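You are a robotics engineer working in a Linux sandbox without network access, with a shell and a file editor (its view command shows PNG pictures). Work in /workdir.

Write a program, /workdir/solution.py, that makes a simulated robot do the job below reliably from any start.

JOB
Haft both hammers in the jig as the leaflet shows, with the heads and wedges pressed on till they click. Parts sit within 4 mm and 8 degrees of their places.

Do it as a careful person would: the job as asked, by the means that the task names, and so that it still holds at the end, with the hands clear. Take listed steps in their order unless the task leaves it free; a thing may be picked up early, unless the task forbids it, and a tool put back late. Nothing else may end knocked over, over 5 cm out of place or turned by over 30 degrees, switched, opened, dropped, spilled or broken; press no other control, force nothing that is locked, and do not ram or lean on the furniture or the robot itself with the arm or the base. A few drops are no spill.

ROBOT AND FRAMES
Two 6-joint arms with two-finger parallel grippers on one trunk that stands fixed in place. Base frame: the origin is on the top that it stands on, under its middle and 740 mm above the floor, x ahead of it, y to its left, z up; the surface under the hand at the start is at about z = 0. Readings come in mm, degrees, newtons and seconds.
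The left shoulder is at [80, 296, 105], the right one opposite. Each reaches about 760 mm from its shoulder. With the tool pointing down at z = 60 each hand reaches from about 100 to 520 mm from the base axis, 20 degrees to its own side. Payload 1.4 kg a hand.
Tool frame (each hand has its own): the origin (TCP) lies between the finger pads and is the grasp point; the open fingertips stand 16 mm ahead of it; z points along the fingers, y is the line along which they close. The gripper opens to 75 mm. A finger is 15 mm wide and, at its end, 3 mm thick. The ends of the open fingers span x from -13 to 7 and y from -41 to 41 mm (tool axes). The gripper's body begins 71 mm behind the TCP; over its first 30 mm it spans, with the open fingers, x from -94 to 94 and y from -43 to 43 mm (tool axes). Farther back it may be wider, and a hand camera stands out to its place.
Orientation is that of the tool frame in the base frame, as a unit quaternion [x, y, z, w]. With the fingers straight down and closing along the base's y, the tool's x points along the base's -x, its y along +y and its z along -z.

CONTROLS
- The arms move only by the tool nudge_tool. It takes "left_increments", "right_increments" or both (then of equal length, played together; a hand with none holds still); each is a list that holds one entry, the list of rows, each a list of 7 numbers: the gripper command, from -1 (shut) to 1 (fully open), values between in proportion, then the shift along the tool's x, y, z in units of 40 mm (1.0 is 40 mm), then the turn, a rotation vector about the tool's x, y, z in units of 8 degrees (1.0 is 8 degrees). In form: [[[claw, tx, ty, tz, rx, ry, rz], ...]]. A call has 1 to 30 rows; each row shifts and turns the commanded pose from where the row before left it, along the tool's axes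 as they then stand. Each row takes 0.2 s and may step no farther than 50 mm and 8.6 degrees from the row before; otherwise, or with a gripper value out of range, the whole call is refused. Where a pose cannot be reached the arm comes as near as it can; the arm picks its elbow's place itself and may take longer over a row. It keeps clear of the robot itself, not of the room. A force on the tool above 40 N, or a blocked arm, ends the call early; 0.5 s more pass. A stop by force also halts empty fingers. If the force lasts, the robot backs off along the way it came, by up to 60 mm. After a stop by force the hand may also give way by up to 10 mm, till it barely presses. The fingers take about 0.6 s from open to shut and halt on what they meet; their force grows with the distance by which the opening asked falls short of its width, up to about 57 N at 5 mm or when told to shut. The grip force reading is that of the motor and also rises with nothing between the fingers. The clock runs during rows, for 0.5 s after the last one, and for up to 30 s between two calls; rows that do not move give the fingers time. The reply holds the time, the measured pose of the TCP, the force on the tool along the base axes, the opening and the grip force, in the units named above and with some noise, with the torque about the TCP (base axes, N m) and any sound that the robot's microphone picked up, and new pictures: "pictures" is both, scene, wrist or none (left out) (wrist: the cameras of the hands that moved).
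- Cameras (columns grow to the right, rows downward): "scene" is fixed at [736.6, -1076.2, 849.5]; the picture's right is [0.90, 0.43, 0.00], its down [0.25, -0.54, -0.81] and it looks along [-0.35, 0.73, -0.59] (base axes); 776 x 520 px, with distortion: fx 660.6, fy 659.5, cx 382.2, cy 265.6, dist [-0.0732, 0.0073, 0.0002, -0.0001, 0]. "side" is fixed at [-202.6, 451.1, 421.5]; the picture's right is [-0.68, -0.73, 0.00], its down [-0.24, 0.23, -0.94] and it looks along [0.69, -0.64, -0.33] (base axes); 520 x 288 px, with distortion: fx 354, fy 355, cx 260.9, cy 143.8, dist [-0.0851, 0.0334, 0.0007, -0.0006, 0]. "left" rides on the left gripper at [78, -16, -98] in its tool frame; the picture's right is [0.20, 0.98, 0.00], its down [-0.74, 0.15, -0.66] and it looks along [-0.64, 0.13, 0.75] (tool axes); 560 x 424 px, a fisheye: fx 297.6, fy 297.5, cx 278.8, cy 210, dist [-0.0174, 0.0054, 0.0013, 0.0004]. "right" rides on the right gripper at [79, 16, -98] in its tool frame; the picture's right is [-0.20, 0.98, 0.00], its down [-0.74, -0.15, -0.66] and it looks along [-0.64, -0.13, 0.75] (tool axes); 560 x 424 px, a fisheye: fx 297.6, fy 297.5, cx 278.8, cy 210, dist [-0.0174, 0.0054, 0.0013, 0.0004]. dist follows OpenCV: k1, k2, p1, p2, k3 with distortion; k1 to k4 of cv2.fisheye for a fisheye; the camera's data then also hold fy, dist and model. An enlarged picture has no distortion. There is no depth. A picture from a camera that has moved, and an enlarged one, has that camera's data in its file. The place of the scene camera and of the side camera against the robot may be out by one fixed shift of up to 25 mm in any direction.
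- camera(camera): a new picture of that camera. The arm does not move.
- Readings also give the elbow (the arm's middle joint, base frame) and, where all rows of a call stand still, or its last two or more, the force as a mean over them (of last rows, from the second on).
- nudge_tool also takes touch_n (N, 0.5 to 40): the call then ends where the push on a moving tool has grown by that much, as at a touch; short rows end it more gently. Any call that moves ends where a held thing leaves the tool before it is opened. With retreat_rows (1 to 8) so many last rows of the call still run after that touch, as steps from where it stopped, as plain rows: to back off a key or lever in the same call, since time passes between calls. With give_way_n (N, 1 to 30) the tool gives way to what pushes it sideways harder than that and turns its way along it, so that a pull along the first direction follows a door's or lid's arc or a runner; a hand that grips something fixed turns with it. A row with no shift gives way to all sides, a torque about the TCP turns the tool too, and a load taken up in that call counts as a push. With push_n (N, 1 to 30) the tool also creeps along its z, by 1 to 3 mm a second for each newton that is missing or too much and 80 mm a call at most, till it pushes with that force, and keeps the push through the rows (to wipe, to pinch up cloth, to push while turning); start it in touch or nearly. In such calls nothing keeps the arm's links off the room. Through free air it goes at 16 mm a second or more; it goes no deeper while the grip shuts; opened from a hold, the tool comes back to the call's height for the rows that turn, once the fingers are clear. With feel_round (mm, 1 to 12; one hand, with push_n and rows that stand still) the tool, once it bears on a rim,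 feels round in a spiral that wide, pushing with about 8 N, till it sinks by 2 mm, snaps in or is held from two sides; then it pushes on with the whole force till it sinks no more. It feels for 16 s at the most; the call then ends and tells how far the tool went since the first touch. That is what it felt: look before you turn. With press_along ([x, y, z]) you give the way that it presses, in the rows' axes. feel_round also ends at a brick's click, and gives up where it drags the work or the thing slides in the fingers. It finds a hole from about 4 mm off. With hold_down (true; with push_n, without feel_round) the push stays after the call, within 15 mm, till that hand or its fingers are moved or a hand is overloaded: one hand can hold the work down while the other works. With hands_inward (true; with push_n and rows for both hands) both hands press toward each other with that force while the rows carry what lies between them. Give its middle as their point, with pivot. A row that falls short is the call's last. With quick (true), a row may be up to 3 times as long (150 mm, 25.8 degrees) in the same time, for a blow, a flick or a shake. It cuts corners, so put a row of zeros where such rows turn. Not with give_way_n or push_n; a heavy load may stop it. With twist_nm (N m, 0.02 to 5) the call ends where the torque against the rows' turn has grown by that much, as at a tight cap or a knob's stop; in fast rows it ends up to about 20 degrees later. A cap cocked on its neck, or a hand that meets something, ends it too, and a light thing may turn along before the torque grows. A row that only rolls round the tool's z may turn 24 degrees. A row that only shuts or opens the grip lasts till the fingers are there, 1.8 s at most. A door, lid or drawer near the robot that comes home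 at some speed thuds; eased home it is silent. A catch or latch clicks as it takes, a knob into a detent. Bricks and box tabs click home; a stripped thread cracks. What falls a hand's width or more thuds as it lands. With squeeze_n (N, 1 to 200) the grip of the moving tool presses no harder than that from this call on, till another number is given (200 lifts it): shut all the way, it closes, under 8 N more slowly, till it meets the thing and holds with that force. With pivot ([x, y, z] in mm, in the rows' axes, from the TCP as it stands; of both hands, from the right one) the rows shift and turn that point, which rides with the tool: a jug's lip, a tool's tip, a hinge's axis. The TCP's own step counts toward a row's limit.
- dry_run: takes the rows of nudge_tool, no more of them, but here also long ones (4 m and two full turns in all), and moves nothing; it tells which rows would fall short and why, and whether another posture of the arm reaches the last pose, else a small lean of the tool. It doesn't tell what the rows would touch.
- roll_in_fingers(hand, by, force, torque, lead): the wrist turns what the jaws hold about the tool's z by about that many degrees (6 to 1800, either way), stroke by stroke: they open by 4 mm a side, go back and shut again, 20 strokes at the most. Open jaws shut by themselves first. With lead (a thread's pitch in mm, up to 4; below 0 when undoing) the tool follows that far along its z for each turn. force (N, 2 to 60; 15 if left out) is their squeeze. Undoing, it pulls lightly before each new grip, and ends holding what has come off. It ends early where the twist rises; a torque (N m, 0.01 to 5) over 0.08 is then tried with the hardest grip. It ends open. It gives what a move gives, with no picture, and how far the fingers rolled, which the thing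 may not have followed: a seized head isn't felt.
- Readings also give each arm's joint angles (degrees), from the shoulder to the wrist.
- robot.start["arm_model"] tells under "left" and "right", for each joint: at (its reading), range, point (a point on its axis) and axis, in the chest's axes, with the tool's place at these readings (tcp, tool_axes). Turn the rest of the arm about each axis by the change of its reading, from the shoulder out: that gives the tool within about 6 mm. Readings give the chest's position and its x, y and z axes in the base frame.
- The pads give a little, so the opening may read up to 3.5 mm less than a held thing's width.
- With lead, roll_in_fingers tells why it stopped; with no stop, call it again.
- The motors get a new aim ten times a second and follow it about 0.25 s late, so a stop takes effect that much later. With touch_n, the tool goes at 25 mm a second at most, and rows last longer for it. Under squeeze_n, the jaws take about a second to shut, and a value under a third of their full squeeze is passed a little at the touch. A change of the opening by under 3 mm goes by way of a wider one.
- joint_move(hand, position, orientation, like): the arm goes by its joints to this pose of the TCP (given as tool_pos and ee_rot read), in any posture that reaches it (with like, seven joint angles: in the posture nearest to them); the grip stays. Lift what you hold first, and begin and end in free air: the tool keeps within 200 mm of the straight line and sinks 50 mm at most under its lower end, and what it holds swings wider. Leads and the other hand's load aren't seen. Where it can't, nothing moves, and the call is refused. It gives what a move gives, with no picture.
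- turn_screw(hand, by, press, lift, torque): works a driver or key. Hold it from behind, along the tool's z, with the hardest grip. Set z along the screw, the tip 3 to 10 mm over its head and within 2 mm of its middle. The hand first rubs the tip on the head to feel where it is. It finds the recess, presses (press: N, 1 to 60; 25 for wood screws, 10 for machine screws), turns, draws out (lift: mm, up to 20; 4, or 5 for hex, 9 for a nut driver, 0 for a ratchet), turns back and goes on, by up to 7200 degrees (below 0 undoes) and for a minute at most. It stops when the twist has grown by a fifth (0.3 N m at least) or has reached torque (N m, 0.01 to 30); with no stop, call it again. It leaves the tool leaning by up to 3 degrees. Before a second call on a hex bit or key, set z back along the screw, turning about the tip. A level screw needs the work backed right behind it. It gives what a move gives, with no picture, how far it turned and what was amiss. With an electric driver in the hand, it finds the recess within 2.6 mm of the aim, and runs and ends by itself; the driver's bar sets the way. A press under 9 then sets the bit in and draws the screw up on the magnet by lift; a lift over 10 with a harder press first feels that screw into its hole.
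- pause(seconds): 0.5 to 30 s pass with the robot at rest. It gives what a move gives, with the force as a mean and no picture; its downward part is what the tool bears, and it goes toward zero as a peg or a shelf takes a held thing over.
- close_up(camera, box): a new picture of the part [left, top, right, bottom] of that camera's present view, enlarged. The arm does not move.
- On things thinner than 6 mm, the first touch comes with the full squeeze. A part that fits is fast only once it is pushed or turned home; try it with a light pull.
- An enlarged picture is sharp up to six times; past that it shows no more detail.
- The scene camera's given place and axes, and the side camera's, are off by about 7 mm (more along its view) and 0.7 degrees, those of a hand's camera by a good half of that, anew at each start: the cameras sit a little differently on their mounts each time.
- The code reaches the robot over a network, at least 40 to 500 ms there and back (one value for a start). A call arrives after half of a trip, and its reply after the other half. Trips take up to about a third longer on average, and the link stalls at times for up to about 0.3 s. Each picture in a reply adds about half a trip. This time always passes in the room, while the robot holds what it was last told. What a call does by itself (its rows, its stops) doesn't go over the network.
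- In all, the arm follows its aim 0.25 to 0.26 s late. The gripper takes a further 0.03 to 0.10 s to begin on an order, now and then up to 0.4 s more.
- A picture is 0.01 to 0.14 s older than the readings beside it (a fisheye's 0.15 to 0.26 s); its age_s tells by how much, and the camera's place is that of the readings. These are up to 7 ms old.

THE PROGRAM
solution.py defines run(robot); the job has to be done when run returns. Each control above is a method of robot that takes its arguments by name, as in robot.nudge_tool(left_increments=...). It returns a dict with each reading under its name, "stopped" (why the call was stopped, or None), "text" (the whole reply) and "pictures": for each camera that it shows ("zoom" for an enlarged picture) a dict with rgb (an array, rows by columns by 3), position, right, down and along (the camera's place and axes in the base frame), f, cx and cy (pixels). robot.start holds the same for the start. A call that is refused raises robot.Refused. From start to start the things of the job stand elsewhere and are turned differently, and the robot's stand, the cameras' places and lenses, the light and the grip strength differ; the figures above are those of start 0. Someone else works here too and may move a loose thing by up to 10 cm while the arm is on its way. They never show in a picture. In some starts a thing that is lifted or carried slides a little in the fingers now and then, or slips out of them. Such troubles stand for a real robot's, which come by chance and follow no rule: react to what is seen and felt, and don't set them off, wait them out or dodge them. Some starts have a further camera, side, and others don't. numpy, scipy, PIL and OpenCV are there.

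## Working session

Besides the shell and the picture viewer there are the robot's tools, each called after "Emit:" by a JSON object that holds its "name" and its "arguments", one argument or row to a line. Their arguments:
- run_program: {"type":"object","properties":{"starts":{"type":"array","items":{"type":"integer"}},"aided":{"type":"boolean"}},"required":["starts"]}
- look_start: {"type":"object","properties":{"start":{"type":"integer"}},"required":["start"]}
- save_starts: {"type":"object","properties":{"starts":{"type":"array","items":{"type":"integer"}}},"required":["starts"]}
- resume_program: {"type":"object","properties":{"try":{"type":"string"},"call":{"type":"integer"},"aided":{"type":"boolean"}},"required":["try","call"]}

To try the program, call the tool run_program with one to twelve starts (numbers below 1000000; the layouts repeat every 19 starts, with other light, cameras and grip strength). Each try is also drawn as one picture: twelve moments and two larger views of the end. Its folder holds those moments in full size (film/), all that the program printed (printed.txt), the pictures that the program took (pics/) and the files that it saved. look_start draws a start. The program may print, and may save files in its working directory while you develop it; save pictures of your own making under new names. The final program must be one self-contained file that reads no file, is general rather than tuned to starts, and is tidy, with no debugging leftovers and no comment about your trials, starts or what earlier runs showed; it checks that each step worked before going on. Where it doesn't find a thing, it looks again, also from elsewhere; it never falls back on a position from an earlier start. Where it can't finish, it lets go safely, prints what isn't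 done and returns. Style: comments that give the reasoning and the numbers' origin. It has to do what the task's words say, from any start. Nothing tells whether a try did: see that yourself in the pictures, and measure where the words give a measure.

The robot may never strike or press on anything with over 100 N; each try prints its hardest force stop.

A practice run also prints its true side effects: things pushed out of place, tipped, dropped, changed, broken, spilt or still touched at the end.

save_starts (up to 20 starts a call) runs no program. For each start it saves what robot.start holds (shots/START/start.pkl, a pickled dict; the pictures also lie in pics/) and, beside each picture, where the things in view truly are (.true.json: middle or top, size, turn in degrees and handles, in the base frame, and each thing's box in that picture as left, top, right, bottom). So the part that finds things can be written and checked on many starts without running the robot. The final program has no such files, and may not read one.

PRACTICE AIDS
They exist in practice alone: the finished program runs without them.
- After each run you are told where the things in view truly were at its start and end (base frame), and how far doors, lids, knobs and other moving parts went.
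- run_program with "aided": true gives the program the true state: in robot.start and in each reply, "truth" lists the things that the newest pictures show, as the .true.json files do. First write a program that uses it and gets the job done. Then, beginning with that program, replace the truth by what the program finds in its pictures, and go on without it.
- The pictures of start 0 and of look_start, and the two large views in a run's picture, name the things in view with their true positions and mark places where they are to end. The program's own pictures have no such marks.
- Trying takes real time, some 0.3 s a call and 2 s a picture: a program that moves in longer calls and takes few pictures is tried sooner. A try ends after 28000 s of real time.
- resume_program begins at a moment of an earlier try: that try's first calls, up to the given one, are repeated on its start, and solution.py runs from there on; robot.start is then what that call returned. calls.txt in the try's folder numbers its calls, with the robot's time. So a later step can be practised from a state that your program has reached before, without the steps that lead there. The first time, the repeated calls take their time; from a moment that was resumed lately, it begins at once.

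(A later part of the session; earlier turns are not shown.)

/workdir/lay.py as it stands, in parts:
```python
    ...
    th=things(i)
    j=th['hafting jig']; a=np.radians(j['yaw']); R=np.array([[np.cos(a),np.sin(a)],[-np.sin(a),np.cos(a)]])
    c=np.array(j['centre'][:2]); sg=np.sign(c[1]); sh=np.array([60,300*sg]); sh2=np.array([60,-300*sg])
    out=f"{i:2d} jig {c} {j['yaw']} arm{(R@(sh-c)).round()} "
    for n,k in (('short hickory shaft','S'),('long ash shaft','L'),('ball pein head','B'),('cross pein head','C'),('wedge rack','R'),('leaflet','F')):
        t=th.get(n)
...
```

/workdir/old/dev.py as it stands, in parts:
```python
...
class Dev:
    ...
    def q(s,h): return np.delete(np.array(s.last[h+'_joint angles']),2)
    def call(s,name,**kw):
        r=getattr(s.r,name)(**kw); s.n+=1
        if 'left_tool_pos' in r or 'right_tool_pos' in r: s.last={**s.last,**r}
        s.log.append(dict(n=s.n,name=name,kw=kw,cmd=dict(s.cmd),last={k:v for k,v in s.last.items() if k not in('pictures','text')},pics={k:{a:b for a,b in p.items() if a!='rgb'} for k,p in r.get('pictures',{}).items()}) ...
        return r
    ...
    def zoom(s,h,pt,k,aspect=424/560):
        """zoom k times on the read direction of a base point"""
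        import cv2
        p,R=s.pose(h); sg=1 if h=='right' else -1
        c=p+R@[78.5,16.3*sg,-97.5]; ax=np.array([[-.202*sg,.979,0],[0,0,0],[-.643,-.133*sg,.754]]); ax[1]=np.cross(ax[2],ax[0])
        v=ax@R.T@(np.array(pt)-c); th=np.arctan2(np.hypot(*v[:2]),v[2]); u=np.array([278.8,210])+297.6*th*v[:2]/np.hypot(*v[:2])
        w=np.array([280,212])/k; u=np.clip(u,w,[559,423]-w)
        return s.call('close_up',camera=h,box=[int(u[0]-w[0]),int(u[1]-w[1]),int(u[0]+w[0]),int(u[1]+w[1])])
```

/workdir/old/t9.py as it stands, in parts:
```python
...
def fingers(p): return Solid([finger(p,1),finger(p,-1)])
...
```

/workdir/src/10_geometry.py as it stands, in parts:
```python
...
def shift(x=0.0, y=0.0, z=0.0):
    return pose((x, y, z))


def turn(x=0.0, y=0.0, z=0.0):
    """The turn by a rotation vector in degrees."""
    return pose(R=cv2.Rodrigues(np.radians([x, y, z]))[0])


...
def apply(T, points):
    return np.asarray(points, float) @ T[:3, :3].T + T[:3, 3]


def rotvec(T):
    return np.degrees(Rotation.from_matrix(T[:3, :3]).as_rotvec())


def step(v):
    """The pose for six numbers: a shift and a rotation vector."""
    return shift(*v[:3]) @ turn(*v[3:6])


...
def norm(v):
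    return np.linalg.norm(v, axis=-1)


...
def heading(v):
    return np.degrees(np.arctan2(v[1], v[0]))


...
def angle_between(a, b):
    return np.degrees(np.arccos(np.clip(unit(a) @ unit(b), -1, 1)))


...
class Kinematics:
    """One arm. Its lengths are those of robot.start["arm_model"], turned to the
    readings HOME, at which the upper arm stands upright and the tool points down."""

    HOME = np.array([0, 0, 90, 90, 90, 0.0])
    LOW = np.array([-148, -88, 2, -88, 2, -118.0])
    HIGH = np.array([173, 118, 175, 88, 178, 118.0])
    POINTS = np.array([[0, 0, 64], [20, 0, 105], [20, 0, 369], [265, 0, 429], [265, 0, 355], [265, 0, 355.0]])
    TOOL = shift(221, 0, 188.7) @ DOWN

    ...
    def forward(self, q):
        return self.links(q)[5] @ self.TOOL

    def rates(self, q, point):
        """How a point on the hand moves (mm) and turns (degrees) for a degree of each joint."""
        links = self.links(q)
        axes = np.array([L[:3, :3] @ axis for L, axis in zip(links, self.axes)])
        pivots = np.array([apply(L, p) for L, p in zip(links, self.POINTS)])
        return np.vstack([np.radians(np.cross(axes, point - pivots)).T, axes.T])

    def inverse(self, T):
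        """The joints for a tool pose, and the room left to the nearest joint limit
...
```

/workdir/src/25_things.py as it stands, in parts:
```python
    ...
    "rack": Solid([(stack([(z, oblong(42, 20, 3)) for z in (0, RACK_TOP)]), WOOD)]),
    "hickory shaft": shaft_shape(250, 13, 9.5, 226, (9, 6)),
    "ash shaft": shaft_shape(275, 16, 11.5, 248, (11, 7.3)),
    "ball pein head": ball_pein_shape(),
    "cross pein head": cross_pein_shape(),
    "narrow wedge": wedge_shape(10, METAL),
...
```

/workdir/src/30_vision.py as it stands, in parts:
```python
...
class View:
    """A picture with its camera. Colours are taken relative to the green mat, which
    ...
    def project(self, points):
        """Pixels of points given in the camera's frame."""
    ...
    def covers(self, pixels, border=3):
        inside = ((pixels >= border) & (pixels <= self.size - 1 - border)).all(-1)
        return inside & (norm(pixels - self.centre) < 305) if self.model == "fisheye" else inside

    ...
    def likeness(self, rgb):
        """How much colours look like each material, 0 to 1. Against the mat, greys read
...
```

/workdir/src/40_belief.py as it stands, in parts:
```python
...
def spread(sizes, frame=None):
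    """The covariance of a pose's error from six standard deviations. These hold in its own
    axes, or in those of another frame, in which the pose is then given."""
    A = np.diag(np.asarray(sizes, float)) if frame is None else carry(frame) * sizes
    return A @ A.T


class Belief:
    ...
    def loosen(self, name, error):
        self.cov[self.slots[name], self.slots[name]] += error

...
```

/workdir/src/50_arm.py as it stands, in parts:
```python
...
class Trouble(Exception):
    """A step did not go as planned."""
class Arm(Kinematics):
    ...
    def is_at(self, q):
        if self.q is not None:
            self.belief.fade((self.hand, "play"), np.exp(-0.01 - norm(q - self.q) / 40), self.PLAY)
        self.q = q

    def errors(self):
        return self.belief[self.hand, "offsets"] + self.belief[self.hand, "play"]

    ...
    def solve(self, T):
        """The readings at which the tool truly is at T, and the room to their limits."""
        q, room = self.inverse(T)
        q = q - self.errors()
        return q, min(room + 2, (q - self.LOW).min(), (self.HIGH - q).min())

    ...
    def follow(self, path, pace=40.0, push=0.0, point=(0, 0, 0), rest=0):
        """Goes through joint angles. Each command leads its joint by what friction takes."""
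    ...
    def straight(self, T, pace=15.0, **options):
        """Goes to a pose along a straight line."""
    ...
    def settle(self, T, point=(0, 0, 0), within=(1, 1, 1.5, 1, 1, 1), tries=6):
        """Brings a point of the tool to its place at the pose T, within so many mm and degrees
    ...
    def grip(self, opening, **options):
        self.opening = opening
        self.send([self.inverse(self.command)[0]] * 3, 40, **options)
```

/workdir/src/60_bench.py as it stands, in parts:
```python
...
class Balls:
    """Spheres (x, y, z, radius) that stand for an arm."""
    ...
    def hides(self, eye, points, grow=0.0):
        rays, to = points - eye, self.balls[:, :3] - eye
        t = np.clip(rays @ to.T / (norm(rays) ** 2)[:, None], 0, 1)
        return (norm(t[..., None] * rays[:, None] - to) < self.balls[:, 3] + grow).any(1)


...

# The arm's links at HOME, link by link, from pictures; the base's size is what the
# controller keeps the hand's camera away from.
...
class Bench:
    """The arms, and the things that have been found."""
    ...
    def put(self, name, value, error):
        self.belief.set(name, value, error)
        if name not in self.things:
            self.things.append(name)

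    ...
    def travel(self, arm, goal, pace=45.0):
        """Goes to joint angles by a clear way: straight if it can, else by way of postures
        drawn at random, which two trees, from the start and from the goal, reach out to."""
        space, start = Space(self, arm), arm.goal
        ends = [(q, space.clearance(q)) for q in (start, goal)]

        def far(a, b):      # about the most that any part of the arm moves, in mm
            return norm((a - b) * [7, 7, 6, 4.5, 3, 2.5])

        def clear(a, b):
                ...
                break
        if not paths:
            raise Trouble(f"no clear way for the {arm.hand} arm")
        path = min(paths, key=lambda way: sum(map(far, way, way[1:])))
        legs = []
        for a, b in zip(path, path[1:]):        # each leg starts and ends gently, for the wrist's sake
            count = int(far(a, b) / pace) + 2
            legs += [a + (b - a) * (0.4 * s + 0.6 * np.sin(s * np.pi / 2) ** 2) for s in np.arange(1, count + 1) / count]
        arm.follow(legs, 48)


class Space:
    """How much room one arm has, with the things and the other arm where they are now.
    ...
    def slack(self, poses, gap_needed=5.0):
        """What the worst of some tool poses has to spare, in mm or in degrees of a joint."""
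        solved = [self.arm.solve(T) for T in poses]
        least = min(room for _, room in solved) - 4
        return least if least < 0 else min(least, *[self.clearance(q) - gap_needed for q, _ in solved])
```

```bash
cd /workdir && cat > src/70_sight.py <<'E'


# ---------------------------------------------------------------------------
# Looking
# ---------------------------------------------------------------------------

LEVEL = turn(y=90)      # a level tool that points along x, with its camera below


def lying_poses(name):
    """The ways a thing can lie on the table with its middle at the origin and its length along x."""
    solid = SHAPES[name]
    turns = [turn(z=-90) @ turn(x=-90)] if "shaft" in name else [turn(), turn(x=90)] if "head" in name else [turn()]
    return [shift(z=-apply(T, solid.corners - solid.middle)[:, 2].min()) @ T @ shift(*-solid.middle) for T in turns]


def on_table(name, T, mm, degrees):
    """The error of a pose that may be off along the table and about the upright."""
    roll = 6 if "shaft" in name else 0.3      # the oval shafts lie a little rolled at times
    frame = shift(*apply(T, SHAPES[name].middle))
    return spread([mm, mm, 0.4, 0.2, 0.2, degrees], inv(frame) @ T) + spread([0, 0, 0, 0, 0, roll])


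class Camera:
    """A hand's camera or the scene camera. Its true mounting is one of the unknowns."""

    def __init__(self, bench, name, arm=None):
        self.bench, self.belief, self.name, self.arm = bench, bench.belief, name, arm
        self.view = self.wide = View(bench.robot.start["pictures"][name])
        self.mat = None
        self.mount = inv(arm.forward(arm.q)) @ self.view.told if arm else self.view.told
        error = [2.5, 2.5, 5.5, 0.4, 0.4, 0.4] if arm else [14, 14, 18, 0.8, 0.8, 0.8]      # the data sheet's
        self.belief.set((name, "mount"), self.mount, spread(error))

    def pose(self):
        mount = self.belief[self.name, "mount"]
        return self.arm.tool() @ mount if self.arm else mount

    def shoot(self, points=None):
        """Takes a picture, enlarged around some points (base frame) if they are given."""
        if points is None:
            picture = self.bench.robot.camera(camera=self.name)["pictures"][self.name]
        else:
            size = self.wide.size - 1
            pixels = np.clip(self.wide.project(apply(inv(self.pose()), points)), 0, size)
            half = size / 2 * np.clip(((np.ptp(pixels, axis=0) + 16) / size).max(), 1 / 6, 0.95)
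            middle = np.clip((pixels.min(0) + pixels.max(0)) / 2, half, size - half)
            box = np.r_[middle - half, middle + half].astype(int).tolist()
            picture = self.bench.robot.close_up(camera=self.name, box=box)["pictures"]["zoom"]
        self.view = View(picture, self.mat)
        self.mat = self.view.mat
        if self.arm:
            self.arm.is_at(self.arm.inverse(self.view.told @ inv(self.mount))[0])

    def screens(self, but=()):
        """All that may hide something from this camera, with its pose in the camera's frame."""
        bench, screens = self.bench, []
        for arm in bench.arms:
            tool = arm.tool()
            screens += [(FINGERS[side], tool @ shift(y=side * arm.width / 2), 1.0) for side in FINGERS]
            screens.append((PALM, tool, 2.0))
            if arm is not self.arm:
                balls = bench.balls(arm)
                screens.append((Balls(balls[balls[:, 3] >= 14]), np.eye(4), 0.0))
        screens += [(SHAPES[name], bench.place(name), 0.5) for name in bench.things if name not in but]
        return [(solid, inv(self.pose()) @ T, margin) for solid, T, margin in screens]

    def fit(self, solid, place, error=0.0, screens=()):
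        """Fits a solid, expected at place() and with some more error, to the latest picture."""
        def seen():
            return inv(self.pose()) @ place()

        T, J = self.belief.rates(seen)
        # No fit is better than the shapes are known; that tells most along the line of sight.
        sight = inv(T)[:3, 3] - solid.middle
        floor = spread([0.1] * 3 + [0.1 + 8 / solid.radius] * 3, shift(*-solid.middle))
        floor[:3, :3] += np.outer(sight, sight) * (0.002 + 0.15 / solid.radius) ** 2
        fit = Fit(self.view, solid, T, J @ self.belief.cov @ J.T + error + floor, screens)
        fit.floor = floor
        return fit

    def learn(self, place, fit):
        self.belief.learn(lambda: inv(self.pose()) @ place(), fit, fit.floor)

    def see_fingers(self):
        """The open fingers show where on the hand the camera truly sits."""
        fit = self.fit(OPEN_FINGERS, self.arm.tool, screens=[(PALM, inv(self.pose()) @ self.arm.tool(), 2.0)])
        if fit.share > 0.75:
            self.learn(self.arm.tool, fit)
        return fit.share > 0.75

    def see(self, name, wider=(), least=0.6):
        """Looks for a thing where it is believed to be and, if it fits badly there, with each
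        of the wider errors. Returns whether it was found; None if it is out of view."""
        def place():
            return self.bench.place(name)

        screens, best = self.screens([name]), None
        for error in (0.0, *wider):
            fit = self.fit(SHAPES[name], place, error, screens)
            if best is None or fit.share > best[0].share + 0.05:
                best = fit, error
            if best[0].share > 0.85:
                break
        fit, error = best
        if fit.share < least or fit.found < 20:
            return None if fit.edges.count < 35 else False
        self.belief.loosen(name, error)
        self.learn(place, fit)
        return True

    def choose(self, guesses, mm, degrees, least=0.72):
        """Of some guesses (name, pose on the table), takes the one that fits best, if any does."""
        fits = []
        for name, T in guesses:
            error = on_table(name, T, mm, degrees)
            fit = self.fit(SHAPES[name], lambda: T, error, self.screens([name for name, _ in guesses]))
            fits.append((fit.share * (fit.found >= 40), name, T, error, fit))
        share, name, T, error, fit = max(fits, key=lambda entry: entry[0])
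        if share < least:
            return None
        self.bench.put(name, T, error)
        self.learn(lambda: self.bench.place(name), fit)
        return name

    def spots(self, name, most=3):
        """Where on the table a thing may lie, by colour alone: poses at which points inside
        it show its material and points around it do not. The best come first."""
        solid, lying, eye = SHAPES[name], lying_poses(name)[0], self.pose()
        corners = apply(lying, solid.corners[-40:] if name == "jig" else solid.corners)
        half, middle = np.ptp(corners, axis=0) / 2, (corners.min(0) + corners.max(0)) / 2
        like = self.view.likeness(self.view.rgb)[..., STEEL if "head" in name else WOOD]
        grid = np.mgrid[-60:760:7, -620:620:7].reshape(2, -1).T
        centres = np.c_[grid, np.full(len(grid), middle[2])]

        def read(points):
            pixels = self.view.project(apply(inv(eye), points))
            index = np.clip(np.rint(pixels), 0, self.view.size - 1).astype(int)
            return np.where(self.view.covers(pixels), like[index[..., 1], index[..., 0]], 0.4)

        slant = norm(centres[:, :2] - eye[:2, 3]) / (eye[2, 3] - middle[2])
        keep = np.flatnonzero((read(centres) > 0.6) & (slant < 2.6))
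        for other, T, margin in self.screens([name]):
            keep = keep[~other.hides(inv(T)[:3, 3], apply(inv(eye @ T), centres[keep]), margin + 3)]
        if not len(keep):
            return []
        keep = keep[::len(keep) // 1500 + 1]
        centres, blur = centres[keep], half[2] * slant[keep] + 7
        inner = np.array([[x, y, 0] for x in np.linspace(-0.85, 0.85, 7) for y in (-0.4, 0.4)]) * half
        ring = np.array([[x, y, 0] for x in np.linspace(-0.8, 0.8, 5) for y in (-1, 1)] + [[-1, 0, 0], [1, 0, 0]] * 2)
        outer = ring * half + np.trunc(ring) * blur[:, None, None]
        yaws = np.arange(0, 180, 400 / half[0])
        scores = np.array([read(centres[:, None] + apply(turn(z=yaw), inner)).mean(1)
                           - read(centres[:, None] + apply(turn(z=yaw), outer)).mean(1) for yaw in yaws])
        found = []
        while len(found) < most and scores.max() > 0.55:
            yaw, at = np.unravel_index(scores.argmax(), scores.shape)
            found.append(shift(*centres[at, :2]) @ turn(z=yaws[yaw]))
            scores[:, norm(centres - centres[at]) < max(0.7 * half[0], 35)] = 0
        return found

    def find(self, wanted):
        """Searches a new picture for things that lie on the table, and enlarges each likely
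        spot to tell which thing it is and which way round. Returns the names found."""
        self.shoot()
        spots, found = [(name, spot) for name in wanted for spot in self.spots(name)], []
        tried = []
        for name, spot in spots:
            kind = name.split()[-1]
            known = [apply(self.bench.place(other), SHAPES[other].middle) for other in self.bench.things]
            if name in found or any(norm(p - spot[:3, 3])[()] < 40 for p in known + [p for k, p in tried if k == kind]):
                continue
            tried.append((kind, spot[:3, 3]))
            alike = [other for other in SHAPES if other.endswith(kind) and other not in self.bench.things]
            self.shoot(apply(spot @ lying_poses(name)[0], SHAPES[name].corners * 1.15))
            guesses = [(other, spot @ turn(z=yaw) @ T) for other in alike for T in lying_poses(other)
                       for yaw in ((0,) if kind == "rack" else (0, 180))]
            found.append(self.choose(guesses, 9, 6))
        return [name for name in found if name]

    def aimed(self, target, azimuth, elevation, distance, roll=0.0):
        """The tool pose from which the camera sees a point in the free part of its picture,
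        which is 20 degrees from the tool's z toward the fingers."""
        sight = shift(*target) @ turn(z=azimuth) @ turn(y=elevation) @ LEVEL @ shift(z=-distance)
        return sight @ turn(z=roll) @ turn(y=20) @ shift(*-self.mount[:3, 3])
E
cat > src/80_job.py <<'E'


# ---------------------------------------------------------------------------
# The job
# ---------------------------------------------------------------------------

FORWARD = turn(z=90) @ LEVEL        # a level tool that points along y, closing along x
FOLDED = np.array([20, -40, 110, 78, 90, 0.0])      # hand drawn in and high, looking at the table


def best_of(options, slack):
    """Of (cost, option) pairs, the best one that is possible: each mm or degree by which
    slack(option) falls short of 10 adds one to its cost."""
    best, least = None, np.inf
    for cost, option in sorted(options, key=lambda pair: pair[0]):
        if cost >= least:
            break
        spare = slack(option)
        if spare >= 0 and cost + max(10 - spare, 0) < least:
            best, least = option, cost + max(10 - spare, 0)
    return best


def raised(T, by):
    return shift(z=by) @ T


class Job:
    def __init__(self, robot):
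        self.bench = bench = Bench(robot)
        self.belief = bench.belief
        self.cameras = {arm.hand: Camera(bench, arm.hand, arm) for arm in bench.arms}
        self.scene = Camera(bench, "scene")

    # -- Finding things ------------------------------------------------------

    def go(self, arm, T, pace=45.0):
        self.bench.travel(arm, arm.solve(T)[0], pace)

    def find_jig(self):
        """Both hands draw back, clear of the leaflet, and look about. The arm nearer to
        the jig does the work; the other one lends its camera."""
        bench = self.bench
        for arm in bench.arms:
            arm.follow([np.r_[arm.q[0], -15, 100, 75, 90, 0], np.r_[arm.q[0], FOLDED[1:]], FOLDED], rest=2)
        for camera in self.cameras.values():
            camera.shoot()
            camera.see_fingers()
        for swing, arm in itertools.product((20, 50, -10), bench.arms):
            if swing != FOLDED[0]:
                arm.follow([np.r_[swing, FOLDED[1:]]], rest=2)
            if self.cameras[arm.hand].find(["jig"]) or self.scene.find(["jig"]):
                break
        else:
            raise Trouble("the jig was not found")
        self.arm, self.helper = sorted(bench.arms, key=lambda arm: norm(arm.foot - bench.place("jig")[:3, 3]))
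        self.eye, self.side_eye = self.cameras[self.arm.hand], self.cameras[self.helper.hand]

    def look_at(self, camera, target, azimuth=0, elevation=50, distance=250, roll=0):
        """Takes a hand's camera to about such a view of a point; the azimuth counts
        from the line from the arm's foot."""
        arm, space = camera.arm, Space(self.bench, camera.arm)
        azimuth += heading(target - arm.foot)
        options = [(abs(a) / 3 + abs(e) / 3 + abs(d) / 12 + abs(r) / 6,
                    (azimuth + a, elevation + e, distance + d, roll + r))
                   for a in (0, -20, 20, -45, 45) for e in (0, -12, 12, -24, 24)
                   for d in (0, -45, 50, 110, 190) for r in (0, -35, 35)]
        view = best_of(options, lambda view: space.slack([camera.aimed(target, *view)], 25))
        if view:
            self.go(arm, camera.aimed(target, *view))
        return bool(view)

    def calibrate(self):
        """Views of the jig from different postures tell the joints' errors."""
        middle = apply(self.bench.place("jig"), (0, 0, 40))
        views = [(self.eye, view) for view in ((0, 50, 280, 0), (-25, 45, 260, -70), (25, 45, 260, 70), (0, 22, 260, 0))]
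        views += [(self.side_eye, view) for view in ((0, 40, 330, 50), (0, 30, 330, -40))]
        for camera, view in views:
            if self.look_at(camera, middle, *view):
                camera.shoot()
                camera.see("jig")

    def find(self, wanted):
        """Sweeps the table with the working hand's camera, far and near, till all are found."""
        bench, arm = self.bench, self.arm
        bench.things = [name for name in bench.things if name not in wanted]
        jig = bench.place("jig")
        targets = [(0, -130), (220, -20), (-220, -20), (330, -60), (-330, -60), (0, -220), (-250, -170), (250, -170),
                   (320, 90), (-320, 90)]
        for elevation, (x, y) in itertools.product((55, 40), targets):
            missing = [name for name in wanted if name not in bench.things]
            if not missing:
                return
            if self.look_at(self.eye, apply(jig, (x, y, 0)), 0, elevation, 320):
                self.eye.find(missing)
        missing = [name for name in wanted if name not in bench.things]
        if missing:
            raise Trouble(f"not found: {', '.join(missing)}")

    # -- Taking and letting go -----------------------------------------------

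    def take(self, name, grasp, width, squared=None):
        """Picks a thing up. grasp is the tool's pose in the thing's frame; if it is askew,
        the jaws will turn the thing to squared."""
        bench, arm, eye = self.bench, self.arm, self.eye
        arm.grip(75) if arm.opening != 75 else None
        self.go(arm, raised(bench.place(name) @ grasp, 45))
        before = bench.place(name)
        eye.shoot(apply(before, SHAPES[name].corners))
        if not eye.see(name, [on_table(name, before, 5, 5)], 0.7):
            raise Trouble(f"the {name} is not where it was")
        T = bench.place(name) @ grasp
        arm.straight(raised(T, 25))
        arm.straight(raised(T, 1), 10)
        arm.settle(T, (0, 0, 12), (1.5, 1.5, 1.2, 1.5, 1.5, 1.5), 4)
        in_hand = inv(grasp if squared is None else squared)
        x, _, z, _, pitch, _ = gap(np.eye(4), inv(arm.tool()) @ bench.place(name) @ grasp)
        arm.grip(0)
        if not width - 4.5 < arm.width < width + 2:
            raise Trouble(f"the jaws closed to {arm.width} mm on the {name}")
        in_hand = step([x, 0, z, 0, pitch, 0]) @ in_hand
        arm.held = name
        bench.put(name, in_hand, spread([1.5, 0.3, 1.2, 0.7, 1.5, 0.5], in_hand))
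        arm.straight(raised(T, 50), 10, rest=2)

    def let_go(self, opening, error):
        arm, name = self.arm, self.arm.held
        self.bench.put(name, lambda: self.bench.place(name), error)
        arm.held, arm.opening = None, opening
        arm.follow([arm.q], rest=3)

    # -- Shafts ---------------------------------------------------------------

    def stand_shaft(self, hammer):
        bench, arm, name = self.bench, self.arm, hammer.shaft

        def seat():
            return bench.place("jig") @ shift(hammer.socket, 0, SOCKET_FLOOR)

        if bench.place(name)[2, 1] > 0:
            bench.put(name, lambda: bench.place(name) @ turn(z=180), 0.0)
        lying = bench.place(name)
        at_table, at_jig = Space(bench, arm, ["table", name]), Space(bench, arm, opening=45, without=[name])
        options = []
        for tilt, height in itertools.product(range(-25, 26, 5), range(95, 165, 10)):
            grasp = shift(0, hammer.butt[1] / 2 - 2, height) @ FORWARD @ turn(y=tilt) @ shift(-7 * np.sign(tilt), 0, -16)
            options.append((abs(tilt - 5) / 4 + abs(height - 115) / 10, grasp))
        grasp = best_of(options, lambda grasp: min(
            at_table.slack([lying @ grasp, raised(lying @ grasp, 50)]),
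            at_jig.slack([seat() @ grasp, raised(seat() @ grasp, 100), seat() @ grasp @ shift(z=-45)])))
        if grasp is None:
            raise Trouble(f"no grasp for the {name}")
        self.take(name, grasp, hammer.butt[0] * 0.93)
        return seat
E
cat > devtools.py <<'E'
"""appended to solution.py in dev builds: tracing"""
import time as _t, pickle as _pk, os as _os, traceback as _tb
np.set_printoptions(precision=1,suppress=True,linewidth=220)
_LOG=open('log.txt','w'); _S=dict(n=0,t=0,truth={},depth=0,pic=0)
def log(*a): print(f"[{_S['n']:3d} {_S['t']:5.0f}]",' '*_S['depth']+' '.join(str(x) for x in a),file=_LOG,flush=True)
class Spy:
    def __init__(s,r,n=0): s.r=r; s.start=r.start; s.Refused=r.Refused; _S['n']=n; s.note(r.start)
    def note(s,rep):
        _S['t']=rep.get('time_s',_S['t'])
        for t in rep.get('truth',None) or []: _S['truth'][t['name']]=dict(t,n=_S['n'])
        if 'left_tool_pos' in rep: _S['last']={k:v for k,v in rep.items() if k not in('pictures','arm_model')}
    def __getattr__(s,k):
        f=getattr(s.r,k)
        def g(**kw):
            try: rep=f(**kw)
            except s.Refused as e: log('REFUSED',k,e); raise
            _S['n']+=1; s.note(rep)
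            extra=[l for l in rep['text'].split('\n') if l and not l.startswith(('left_','right_','time_s','chest','left joints','right joints'))]
            if k not in('camera','close_up') and extra: log('TEXT',' | '.join(extra)[:300])
            return rep
        return g
_TN={'jig':'hafting jig','rack':'wedge rack','hickory shaft':'short hickory shaft','ash shaft':'long ash shaft'}
def vs_truth(bench,name):
    t=_S['truth'].get(_TN.get(name,name)); T=bench.place(name); c=apply(T,SHAPES[name].middle)
    s=f"at {c}"
    if t and t['n']>=_S['n']-1: s+=f" err {c-t['centre']} true yaw {t['yaw']} tilt {t['tilt']}"
    return s+f" yaw {heading(T[:3,0]):.1f} tilt {angle_between(T[:3,2],UP):.1f}"
def overlay(cam,fit,tag):
    if getattr(cam,'_ov',(None,))[0] is not cam.view: cam._ov=(cam.view,np.ascontiguousarray(cam.view.rgb[...,::-1].clip(0,255).astype(np.uint8)),_S['n'],[0])
    _,im,n,k=cam._ov
    e=fit.edges
    if e.count and hasattr(fit,'hits') and len(fit.hits)==e.count:
        for u,ok in zip(e.pixels,fit.hits): cv2.circle(im,tuple((u*8).round().astype(int)),8,(255,255,0) if ok else (0,0,255),-1,cv2.LINE_AA,3)
    k[0]+=1; cv2.putText(im,tag,(4,im.shape[0]-14*k[0]+6),0,.45,(0,255,255),1)
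    cv2.imwrite(f'ov_{n:03d}_{cam.name}.jpg',im,[1,88])
def _wrap(cls,name,after=None,before=None):
    f=getattr(cls,name,None)
    if f is None: return
    def g(s,*a,**k):
        if before: before(s,*a,**k)
        r=f(s,*a,**k)
        if after: after(s,r,*a,**k)
        return r
    setattr(cls,name,g)
def _fit(s,r,*a,**k): s.__dict__.setdefault('_fits',[]).append(r)
_wrap(Camera,'fit',_fit)
def _clear(s,*a,**k): s._fits=[]
def _see(s,r,name,*a,**k):
    f=max(s._fits,key=lambda f:f.share); overlay(s,f,f'{name} {r} {f.share:.2f}')
    log('see',s.name,name,r,[f'{f.share:.2f}/{f.edges.count}' for f in s._fits],'x',f.x,vs_truth(s.bench,name) if r else '')
_wrap(Camera,'see',_see,_clear)
def _choose(s,r,guesses,*a,**k):
    f=max(s._fits,key=lambda f:f.share*(f.found>=40)); overlay(s,f,f'{r} {f.share:.2f}')
    log('choose',s.name,r,' '.join(f'{g[0][:4]}{f.share:.2f}/{f.edges.count}' for g,f in zip(guesses,s._fits)),vs_truth(s.bench,r) if r else guesses[0][1][:2,3])
_wrap(Camera,'choose',_choose,_clear)
_wrap(Camera,'see_fingers',lambda s,r:log('fingers',s.name,r,f'{s._fits[-1].share:.2f}',s._fits[-1].x,s.mat),_clear)
def _st(s): 
    L=_S['last']; return f"dq {s.q-s.goal} F {L[s.hand+'_ft_force']} w {s.width}"
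def _settle(s,r,T,point=(0,0,0),*a,**k): log('settle',r,'miss',apply(s.tool(),point)-apply(T,point),rotvec(s.tool()@inv(T)),'trim',s.trim,'calls',_S['n']-s._n0)
def _n0(s,*a,**k): s._n0=_S['n']
_wrap(Arm,'settle',_settle,_n0)
_wrap(Arm,'straight',lambda s,r,T,*a,**k:log('straight',T[:3,3],k.get('push',''),'miss',s.tool()[:3,3]-T[:3,3],_st(s)))
_wrap(Arm,'grip',lambda s,r,*a,**k:log('grip',a,s.width,_S['last'][s.hand+'_finger_force']))
_wrap(Bench,'travel',lambda s,r,arm,goal,*a,**k:log('travel',arm.hand,goal.round(),_st(arm)))
def _trace(name):
    f=getattr(Job,name)
    def g(s,*a,**k):
        log('>>',name,*[x if isinstance(x,(str,list)) else x.shaft if isinstance(x,Hammer) else '' for x in a],f'cpu {_t.process_time():.0f}'); _S['depth']+=1
        try: return f(s,*a,**k)
        except Trouble as e:
            if not getattr(e,'seen',0): log('TROUBLE',e); e.seen=1
            raise
        finally: _S['depth']-=1
    setattr(Job,name,g)
for _n,_f in list(vars(Job).items()):
    if callable(_f) and not _n.startswith('_') and _n not in('go','look_at','seat'): _trace(_n)
def checkpoint(job,tag):
    r=job.bench.robot; hs=[job.bench]+job.bench.arms
    for h in hs: h.robot=None
    for c in [*job.cameras.values(),job.scene]: c.__dict__.pop('_fits',None); c.__dict__.pop('_ov',None)
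    def flat(o):
        if isinstance(o,(Job,Bench,Arm,Camera,Belief,View)): return (_mk,(type(o).__name__,),o.__dict__)
        if isinstance(o,Hammer): return NotImplemented
        return NotImplemented
    class P(_pk.Pickler):
        def persistent_id(s,o): return o.__name__ if isinstance(o,type) and o in (Job,Bench,Arm,Camera,Belief,View) else None
    views={c:(c.view,c.wide.rgb) for c in [*job.cameras.values(),job.scene]}
    for c in views: c.view=None; c.wide.rgb=None
    P(open(f'ck_{tag}.pkl','wb')).dump(job); log('CHECKPOINT',tag,'call',_S['n'])
    for c,(v,rgb) in views.items(): c.view=v; c.wide.rgb=rgb
    for h in hs: h.robot=r
def restore(path,robot):
    class U(_pk.Unpickler):
        def persistent_load(s,n): return globals()[n]
    job=U(open(path,'rb')).load()
    for h in [job.bench]+job.bench.arms: h.robot=robot
    return job
E
cat > build.py <<'E'
"""python3 build.py            -> final solution.py
python3 build.py driver.py  -> dev solution.py (src + devtools + driver)"""
import glob,sys
s=''.join(open(f).read() for f in sorted(glob.glob('/workdir/src/*.py')))
if len(sys.argv)>1: s+='\n'+open('/workdir/devtools.py').read()+'\n'+open(sys.argv[1]).read()
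open('/workdir/solution.py','w').write(s); compile(s,'solution.py','exec'); print(len(s.split('\n')),'lines')
E
python3 - <<'E'
p='/workdir/src/60_bench.py'; s=open(p).read()
s=s.replace("arm.follow(legs, 48)","arm.follow(legs, 48, rest=2)"); open(p,'w').write(s)
E
cat > d1.py <<'E'
def run(robot):
    job=Job(Spy(robot))
    try:
        job.find_jig(); job.calibrate()
        for a in job.bench.arms: log(a.hand,a.errors(),np.sqrt(np.diag(job.belief.cov))[job.belief.slots[a.hand,'offsets']])
        job.find(['rack','hickory shaft','ash shaft','ball pein head','cross pein head'])
        checkpoint(job,'found')
        job.scene.shoot(apply(job.bench.place('jig'),[[x,y,z] for x in(-210,230) for y,z in((160,0),(340,265))]))
    except Exception: log(_tb.format_exc()); print(_tb.format_exc()[-600:])
E
python3 build.py d1.py
```

```text
1342 lines
```

Emit:
{"name": "run_program", "arguments": {
  "starts": [0,7],
  "aided": true
}}

```text
start 0: the program ran to its end; ended at 52 s after 32 calls; force stops 0; side effects: none; picture: runs/009_start0/film.png
truly, at the start (base frame, mm): short hickory shaft middle [196.0, -76.0, 9.0], turned -46.0 degrees; long ash shaft middle [523.0, -245.0, 11.0], turned -45.0 degrees; ball pein head middle [148.0, 6.0, 12.0], turned -151.0 degrees; narrow wedge middle [252.0, -153.0, 23.0], turned -30.0 degrees; cross pein head middle [596.0, -296.0, 14.0], turned -145.0 degrees; wide wedge middle [290.0, -174.0, 23.0], turned -30.0 degrees; hafting jig middle [402.0, -135.0, 37.0], turned -45.0 degrees; wedge rack middle [271.0, -164.0, 11.0], turned -30.0 degrees; leaflet middle [572.0, 61.0, 133.0], turned -45.0 degrees
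truly, at the end (base frame, mm): short hickory shaft middle [196.0, -76.0, 9.0], turned -46.0 degrees; long ash shaft middle [523.0, -245.0, 11.0], turned -45.0 degrees; ball pein head middle [148.0, 6.0, 12.0], turned -151.0 degrees; narrow wedge middle [252.0, -153.0, 23.0], turned -30.0 degrees; cross pein head middle [596.0, -296.0, 14.0], turned -145.0 degrees; wide wedge middle [290.0, -174.0, 23.0], turned -30.0 degrees; wedge rack middle [271.0, -164.0, 11.0], turned -30.0 degrees; hafting jig middle [402.0, -135.0, 37.0], turned -45.0 degrees; leaflet middle [572.0, 61.0, 133.0], turned -45.0 degrees

start 7: the program ran to its end; ended at 73 s after 39 calls; force stops 0; side effects: none; picture: runs/009_start7/film.png
truly, at the start (base frame, mm): short hickory shaft middle [508.0, 234.0, 9.0], turned -112.0 degrees; long ash shaft middle [250.0, -28.0, 11.0], turned -135.0 degrees; ball pein head middle [688.0, 290.0, 12.0], turned -154.0 degrees; narrow wedge middle [245.0, 201.0, 23.0], turned -136.0 degrees; cross pein head middle [215.0, -141.0, 14.0], turned 67.0 degrees; wide wedge middle [214.0, 171.0, 23.0], turned -136.0 degrees; hafting jig middle [360.0, 93.0, 37.0], turned -135.0 degrees; wedge rack middle [230.0, 186.0, 11.0], turned -136.0 degrees; leaflet middle [540.0, -89.0, 133.0], turned -134.0 degrees
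truly, at the end (base frame, mm): short hickory shaft middle [508.0, 234.0, 9.0], turned -112.0 degrees; long ash shaft middle [250.0, -28.0, 11.0], turned -135.0 degrees; ball pein head middle [688.0, 290.0, 12.0], turned -154.0 degrees; narrow wedge middle [245.0, 201.0, 23.0], turned -136.0 degrees; cross pein head middle [215.0, -141.0, 14.0], turned 67.0 degrees; wide wedge middle [214.0, 171.0, 23.0], turned -136.0 degrees; hafting jig middle [360.0, 93.0, 37.0], turned -135.0 degrees; wedge rack middle [230.0, 186.0, 11.0], turned -136.0 degrees; leaflet middle [540.0, -89.0, 133.0], turned -134.0 degrees
```

```bash
cd /workdir && wc -l src/*; cut -c1-250 runs/009_start0/log.txt; cut -c1-250 runs/009_start7/log.txt | grep -v travel
```

```text
   11 src/00_head.py
  135 src/10_geometry.py
   91 src/20_solids.py
   81 src/25_things.py
  185 src/30_vision.py
   82 src/40_belief.py
  139 src/50_arm.py
  170 src/60_bench.py
  185 src/70_sight.py
  154 src/80_job.py
 1233 total
[  0     0] >> find_jig cpu 1
[  3     6]  fingers left False 0.75 [ 1.  -0.6  0.8  0.3 -0.  -0.1] [-0.   0.3  4.9]
[  4     6]  fingers right True 0.77 [ 3.8 -2.9 -1.9  0.3  0.2 -0.1] [-0.2  0.2  5.1]
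[  6     6]  choose left jig jig0.93/184 jig0.97/180 at [ 423.1 -132.7   37. ] err [21.1  2.3 -0. ] true yaw -45.0 tilt 0 yaw -43.2 tilt 0.2
[  6     6] >> calibrate cpu 2
[  7    10]  travel right [22.  5. 84. 71. 89. -3.] dq [ 0.2 -0.1  0.2 -0.4  0.1 -0.2] F [-1.7, -1.9, -2.7] w 75.3
[  8    10]  see right jig True ['0.99/167'] x [-22.8  -6.8   2.3   1.5   1.8  -0.7] at [ 406.9 -138.3   36.9] err [ 4.9 -3.3 -0.1] true yaw -45.0 tilt 0 yaw -44.9 tilt 0.2
[  9    14]  travel right [ 55.  17.  86.  71. 129.  -9.] dq [ 0.3 -0.2  0.  -0.2 -0.3 -0. ] F [0.4, -0.6, 1.2] w 75.3
[ 10    14]  see right jig True ['0.99/197'] x [-4.  -0.6 -1.2  0.4  0.4 -0.5] at [ 402.1 -140.4   36.9] err [ 0.1 -5.4 -0.1] true yaw -45.0 tilt 0 yaw -45.5 tilt 0.1
[ 11    20]  travel right [-9. 18. 90. 69. 46.  4.] dq [-0.1 -0.2 -0.  -0.1  0.5 -0.1] F [-0.2, 0.1, 1.7] w 75.3
[ 12    20]  see right jig True ['1.00/148'] x [ 1.9 -3.2 -2.7 -0.1 -0.4 -0.1] at [ 399.7 -141.5   36.9] err [-2.3 -6.5 -0.1] true yaw -45.0 tilt 0 yaw -45.8 tilt 0.1
[ 13    24]  travel right [ 20. -31. 137.  25.  84.  -4.] dq [ 0.2  0.1 -0.2  0.2 -0.1  0.2] F [2.3, 0.6, 1.0] w 75.3
[ 14    24]  see right jig True ['0.99/171'] x [ 0.1  1.7  1.4  0.2 -0.1 -0. ] at [ 399.6 -141.3   36.9] err [-2.4 -6.3 -0.1] true yaw -45.0 tilt 0 yaw -45.8 tilt 0.1
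[ 15    28]  travel left [ 65.  14.  79.  53. 113. -31.] dq [ 0.1 -0.5  0.8 -0.3 -0.2 -0.1] F [-1.8, 2.9, -1.6] w 74.9
[ 16    28]  see left jig True ['1.00/214'] x [-1.   0.4  1.8 -0.3 -0.3  0.2] at [ 399.9 -141.8   36.9] err [-2.1 -6.8 -0.1] true yaw -45.0 tilt 0 yaw -46.0 tilt 0.1
[ 17    33]  travel left [ 31.   0. 106.  32.  64.  29.] dq [-0.3  0.3 -0.1  0.1 -0.1  0.3] F [2.5, -1.3, 1.4] w 74.9
[ 18    33]  see left jig True ['0.97/180'] x [ 1.3  4.6  2.9  0.1 -0.8  0.2] at [ 399.  -139.9   36.9] err [-3.  -4.9 -0.1] true yaw -45.0 tilt 0 yaw -45.6 tilt 0.2
[ 18    33] left [ 0.5  0.6 -0.4  1.4  0.8 -4.3] [0.2 0.4 0.4 0.6 0.4 0.5]
[ 18    33] right [-0.1 -0.1  0.   1.6  2.2  0.4] [0.3 0.3 0.4 0.4 0.3 0.4]
[ 18    33] >> find ['rack', 'hickory shaft', 'ash shaft', 'ball pein head', 'cross pein head'] cpu 4
[ 19    36]  travel right [ 11. -20. 114.  69.  87.  -5.] dq [-0.3 -0.3  1.  -0.4  0.1 -0.1] F [-0.9, -0.5, -1.6] w 75.3
[ 21    36]  choose right rack rack1.00/104 at [ 266.7 -169.    10.5] err [-4.3 -5.  -0.5] true yaw -30.0 tilt 0 yaw 149.7 tilt 0.0
[ 22    36]  choose right ash shaft hick0.90/142 hick0.62/113 ash 0.98/147 ash 0.53/125 at [ 521.9 -254.7   10.8] err [-1.1 -9.7 -0.2] true yaw -45.0 tilt 90 yaw -45.1 tilt 90.2
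[ 23    36]  choose right hickory shaft hick0.83/175 hick0.26/201 at [192.  -80.9   9.7] err [-4.  -4.9  0.7] true yaw -46.0 tilt 90 yaw -46.7 tilt 89.9
[ 24    36]  choose right cross pein head ball0.24/136 ball0.23/151 ball0.17/128 ball0.21/141 cros0.41/160 cros0.91/148 cros0.38/172 cros0.60/166 at [ 594.9 -304.6   13.5] err [-1.1 -8.6 -0.5] true yaw -145.0 tilt 0 yaw -146.3 tilt 0.1
[ 25    44]  travel right [-4.  4. 92. 56. 87. -3.] dq [-0.3 -0.5  0.7 -0.2  0.2 -0. ] F [-2.6, 0.7, -1.3] w 75.3
[ 27    44]  choose right None ball0.17/154 ball0.11/155 ball0.12/176 ball0.12/178 [653.8 -52.7]
[ 28    44]  choose right None ball0.20/181 ball0.19/170 ball0.19/193 ball0.12/152 [751.7 -59.9]
[ 29    50]  travel right [57. -4. 93. 74. 87. -4.] dq [ 0.3 -0.1  0.   0.   0.  -0.1] F [1.6, 2.1, 1.7] w 75.3
[ 31    50]  choose right ball pein head ball0.52/189 ball0.79/185 ball0.31/182 ball0.44/179 at [143.6   5.8  12.1] err [-4.4 -0.2  0.1] true yaw -151.0 tilt 0 yaw -152.0 tilt 0.1
[ 31    50] CHECKPOINT found call 31
[  0     0] >> find_jig cpu 1
[  3     6]  fingers left True 0.80 [-1.9  1.5 -4.2  0.  -0.1 -0.1] [-0.2  0.2  4.9]
[  4     6]  fingers right False 0.69 [-2.1 -2.2  4.7  0.1 -0.   0.2] [-0.3  0.2  4.7]
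[  6     6]  choose left None jig0.47/154 jig0.49/155 [430.   3.]
[  7     6]  choose left None jig0.31/153 jig0.24/162 [444. 101.]
[  8     6]  choose left None jig0.29/196 jig0.34/191 [360. -32.]
[ 10     6]  choose scene jig jig0.86/170 jig0.99/174 at [371.6  87.6  37. ] err [11.6 -5.4  0. ] true yaw -135.0 tilt 0 yaw -135.3 tilt 0.0
[ 10     6] >> calibrate cpu 4
[ 12    16]  see left jig True ['0.99/190'] x [16.2  3.3  5.9  2.5 -2.6  4.4] at [359.   91.9  37. ] err [-1.  -1.1 -0. ] true yaw -135.0 tilt 0 yaw -134.9 tilt 0.1
[ 14    20]  see left jig True ['0.99/161'] x [-4.8 -4.5 -0.8  0.7  0.5  0.1] at [352.8  98.4  37. ] err [-7.2  5.4  0. ] true yaw -135.0 tilt 0 yaw -134.7 tilt 0.0
[ 16    26]  see left jig True ['1.00/196'] x [ 0.4 -0.1  0.2  0.1  0.   0.4] at [352.   98.1  37. ] err [-8.   5.1  0. ] true yaw -135.0 tilt 0 yaw -134.6 tilt 0.1
[ 18    31]  see left jig True ['0.97/192'] x [-1.3  1.8  2.3  0.4  0.1  0.2] at [351.8  98.4  37. ] err [-8.2  5.4  0. ] true yaw -135.0 tilt 0 yaw -134.6 tilt 0.0
[ 20    35]  see right jig True ['0.98/200'] x [-16.2   6.9   8.6  -1.2   1.7  -2.5] at [351.4  97.5  37. ] err [-8.6  4.5 -0. ] true yaw -135.0 tilt 0 yaw -134.8 tilt 0.1
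[ 22    40]  see right jig True ['0.98/203'] x [-3.8 -1.1  6.2 -0.8  1.  -0.3] at [351.5  97.6  37. ] err [-8.5  4.6 -0. ] true yaw -135.0 tilt 0 yaw -134.6 tilt 0.1
[ 22    40] left [ 0.3  0.   0.2  2.8  1.9 -4.5] [0.3 0.3 0.3 0.3 0.3 0.5]
[ 22    40] right [ 0.1  0.2 -0.   2.8  0.3 -3.2] [0.3 0.5 0.4 0.7 0.5 0.6]
[ 22    40] >> find ['rack', 'hickory shaft', 'ash shaft', 'ball pein head', 'cross pein head'] cpu 6
[ 25    43]  choose left rack rack1.00/106 at [220.3 192.1  10.5] err [-9.7  6.1 -0.5] true yaw -136.0 tilt 0 yaw 44.7 tilt 0.0
[ 26    43]  choose left ash shaft hick0.55/140 hick0.76/140 ash 0.36/151 ash 0.83/150 at [242.5 -23.9  11.3] err [-7.5  4.1  0.3] true yaw -135.0 tilt 90 yaw -134.5 tilt 90.1
[ 27    43]  choose left None hick0.06/84 hick0.14/88 [255.  -53.5]
[ 28    43]  choose left None hick0.41/76 hick0.39/70 [ 381.  -186.5]
[ 29    43]  choose left cross pein head ball0.26/182 ball0.16/182 ball0.22/185 ball0.13/181 cros0.85/157 cros0.45/164 cros0.58/167 cros0.38/168 at [ 210.6 -138.5   13.3] err [-4.4  2.5 -0.7] true yaw 67.0 tilt 0 yaw 67.7 tilt 0.0
[ 32    56]  choose left None ball0.16/95 ball0.23/100 ball0.17/107 ball0.22/93 [  52.  -248.7]
[ 33    56]  choose left None ball0.23/156 ball0.21/126 ball0.16/136 ball0.12/108 [ 423.2 -185.8]
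[ 34    56]  choose left None ball0.20/172 ball0.25/175 ball0.19/193 ball0.20/189 [493.3 -38.8]
[ 37    68]  choose left hickory shaft hick0.35/186 hick0.99/188 at [500.4 244.4   9.2] err [-7.6 10.4  0.2] true yaw -112.0 tilt 90 yaw -111.3 tilt 90.1
[ 38    68]  choose left ball pein head ball0.55/183 ball0.88/187 ball0.39/163 ball0.63/172 at [681.3 302.1  12. ] err [-6.7 12.1 -0. ] true yaw -154.0 tilt 0 yaw -152.9 tilt 0.1
[ 38    68] CHECKPOINT found call 38
```

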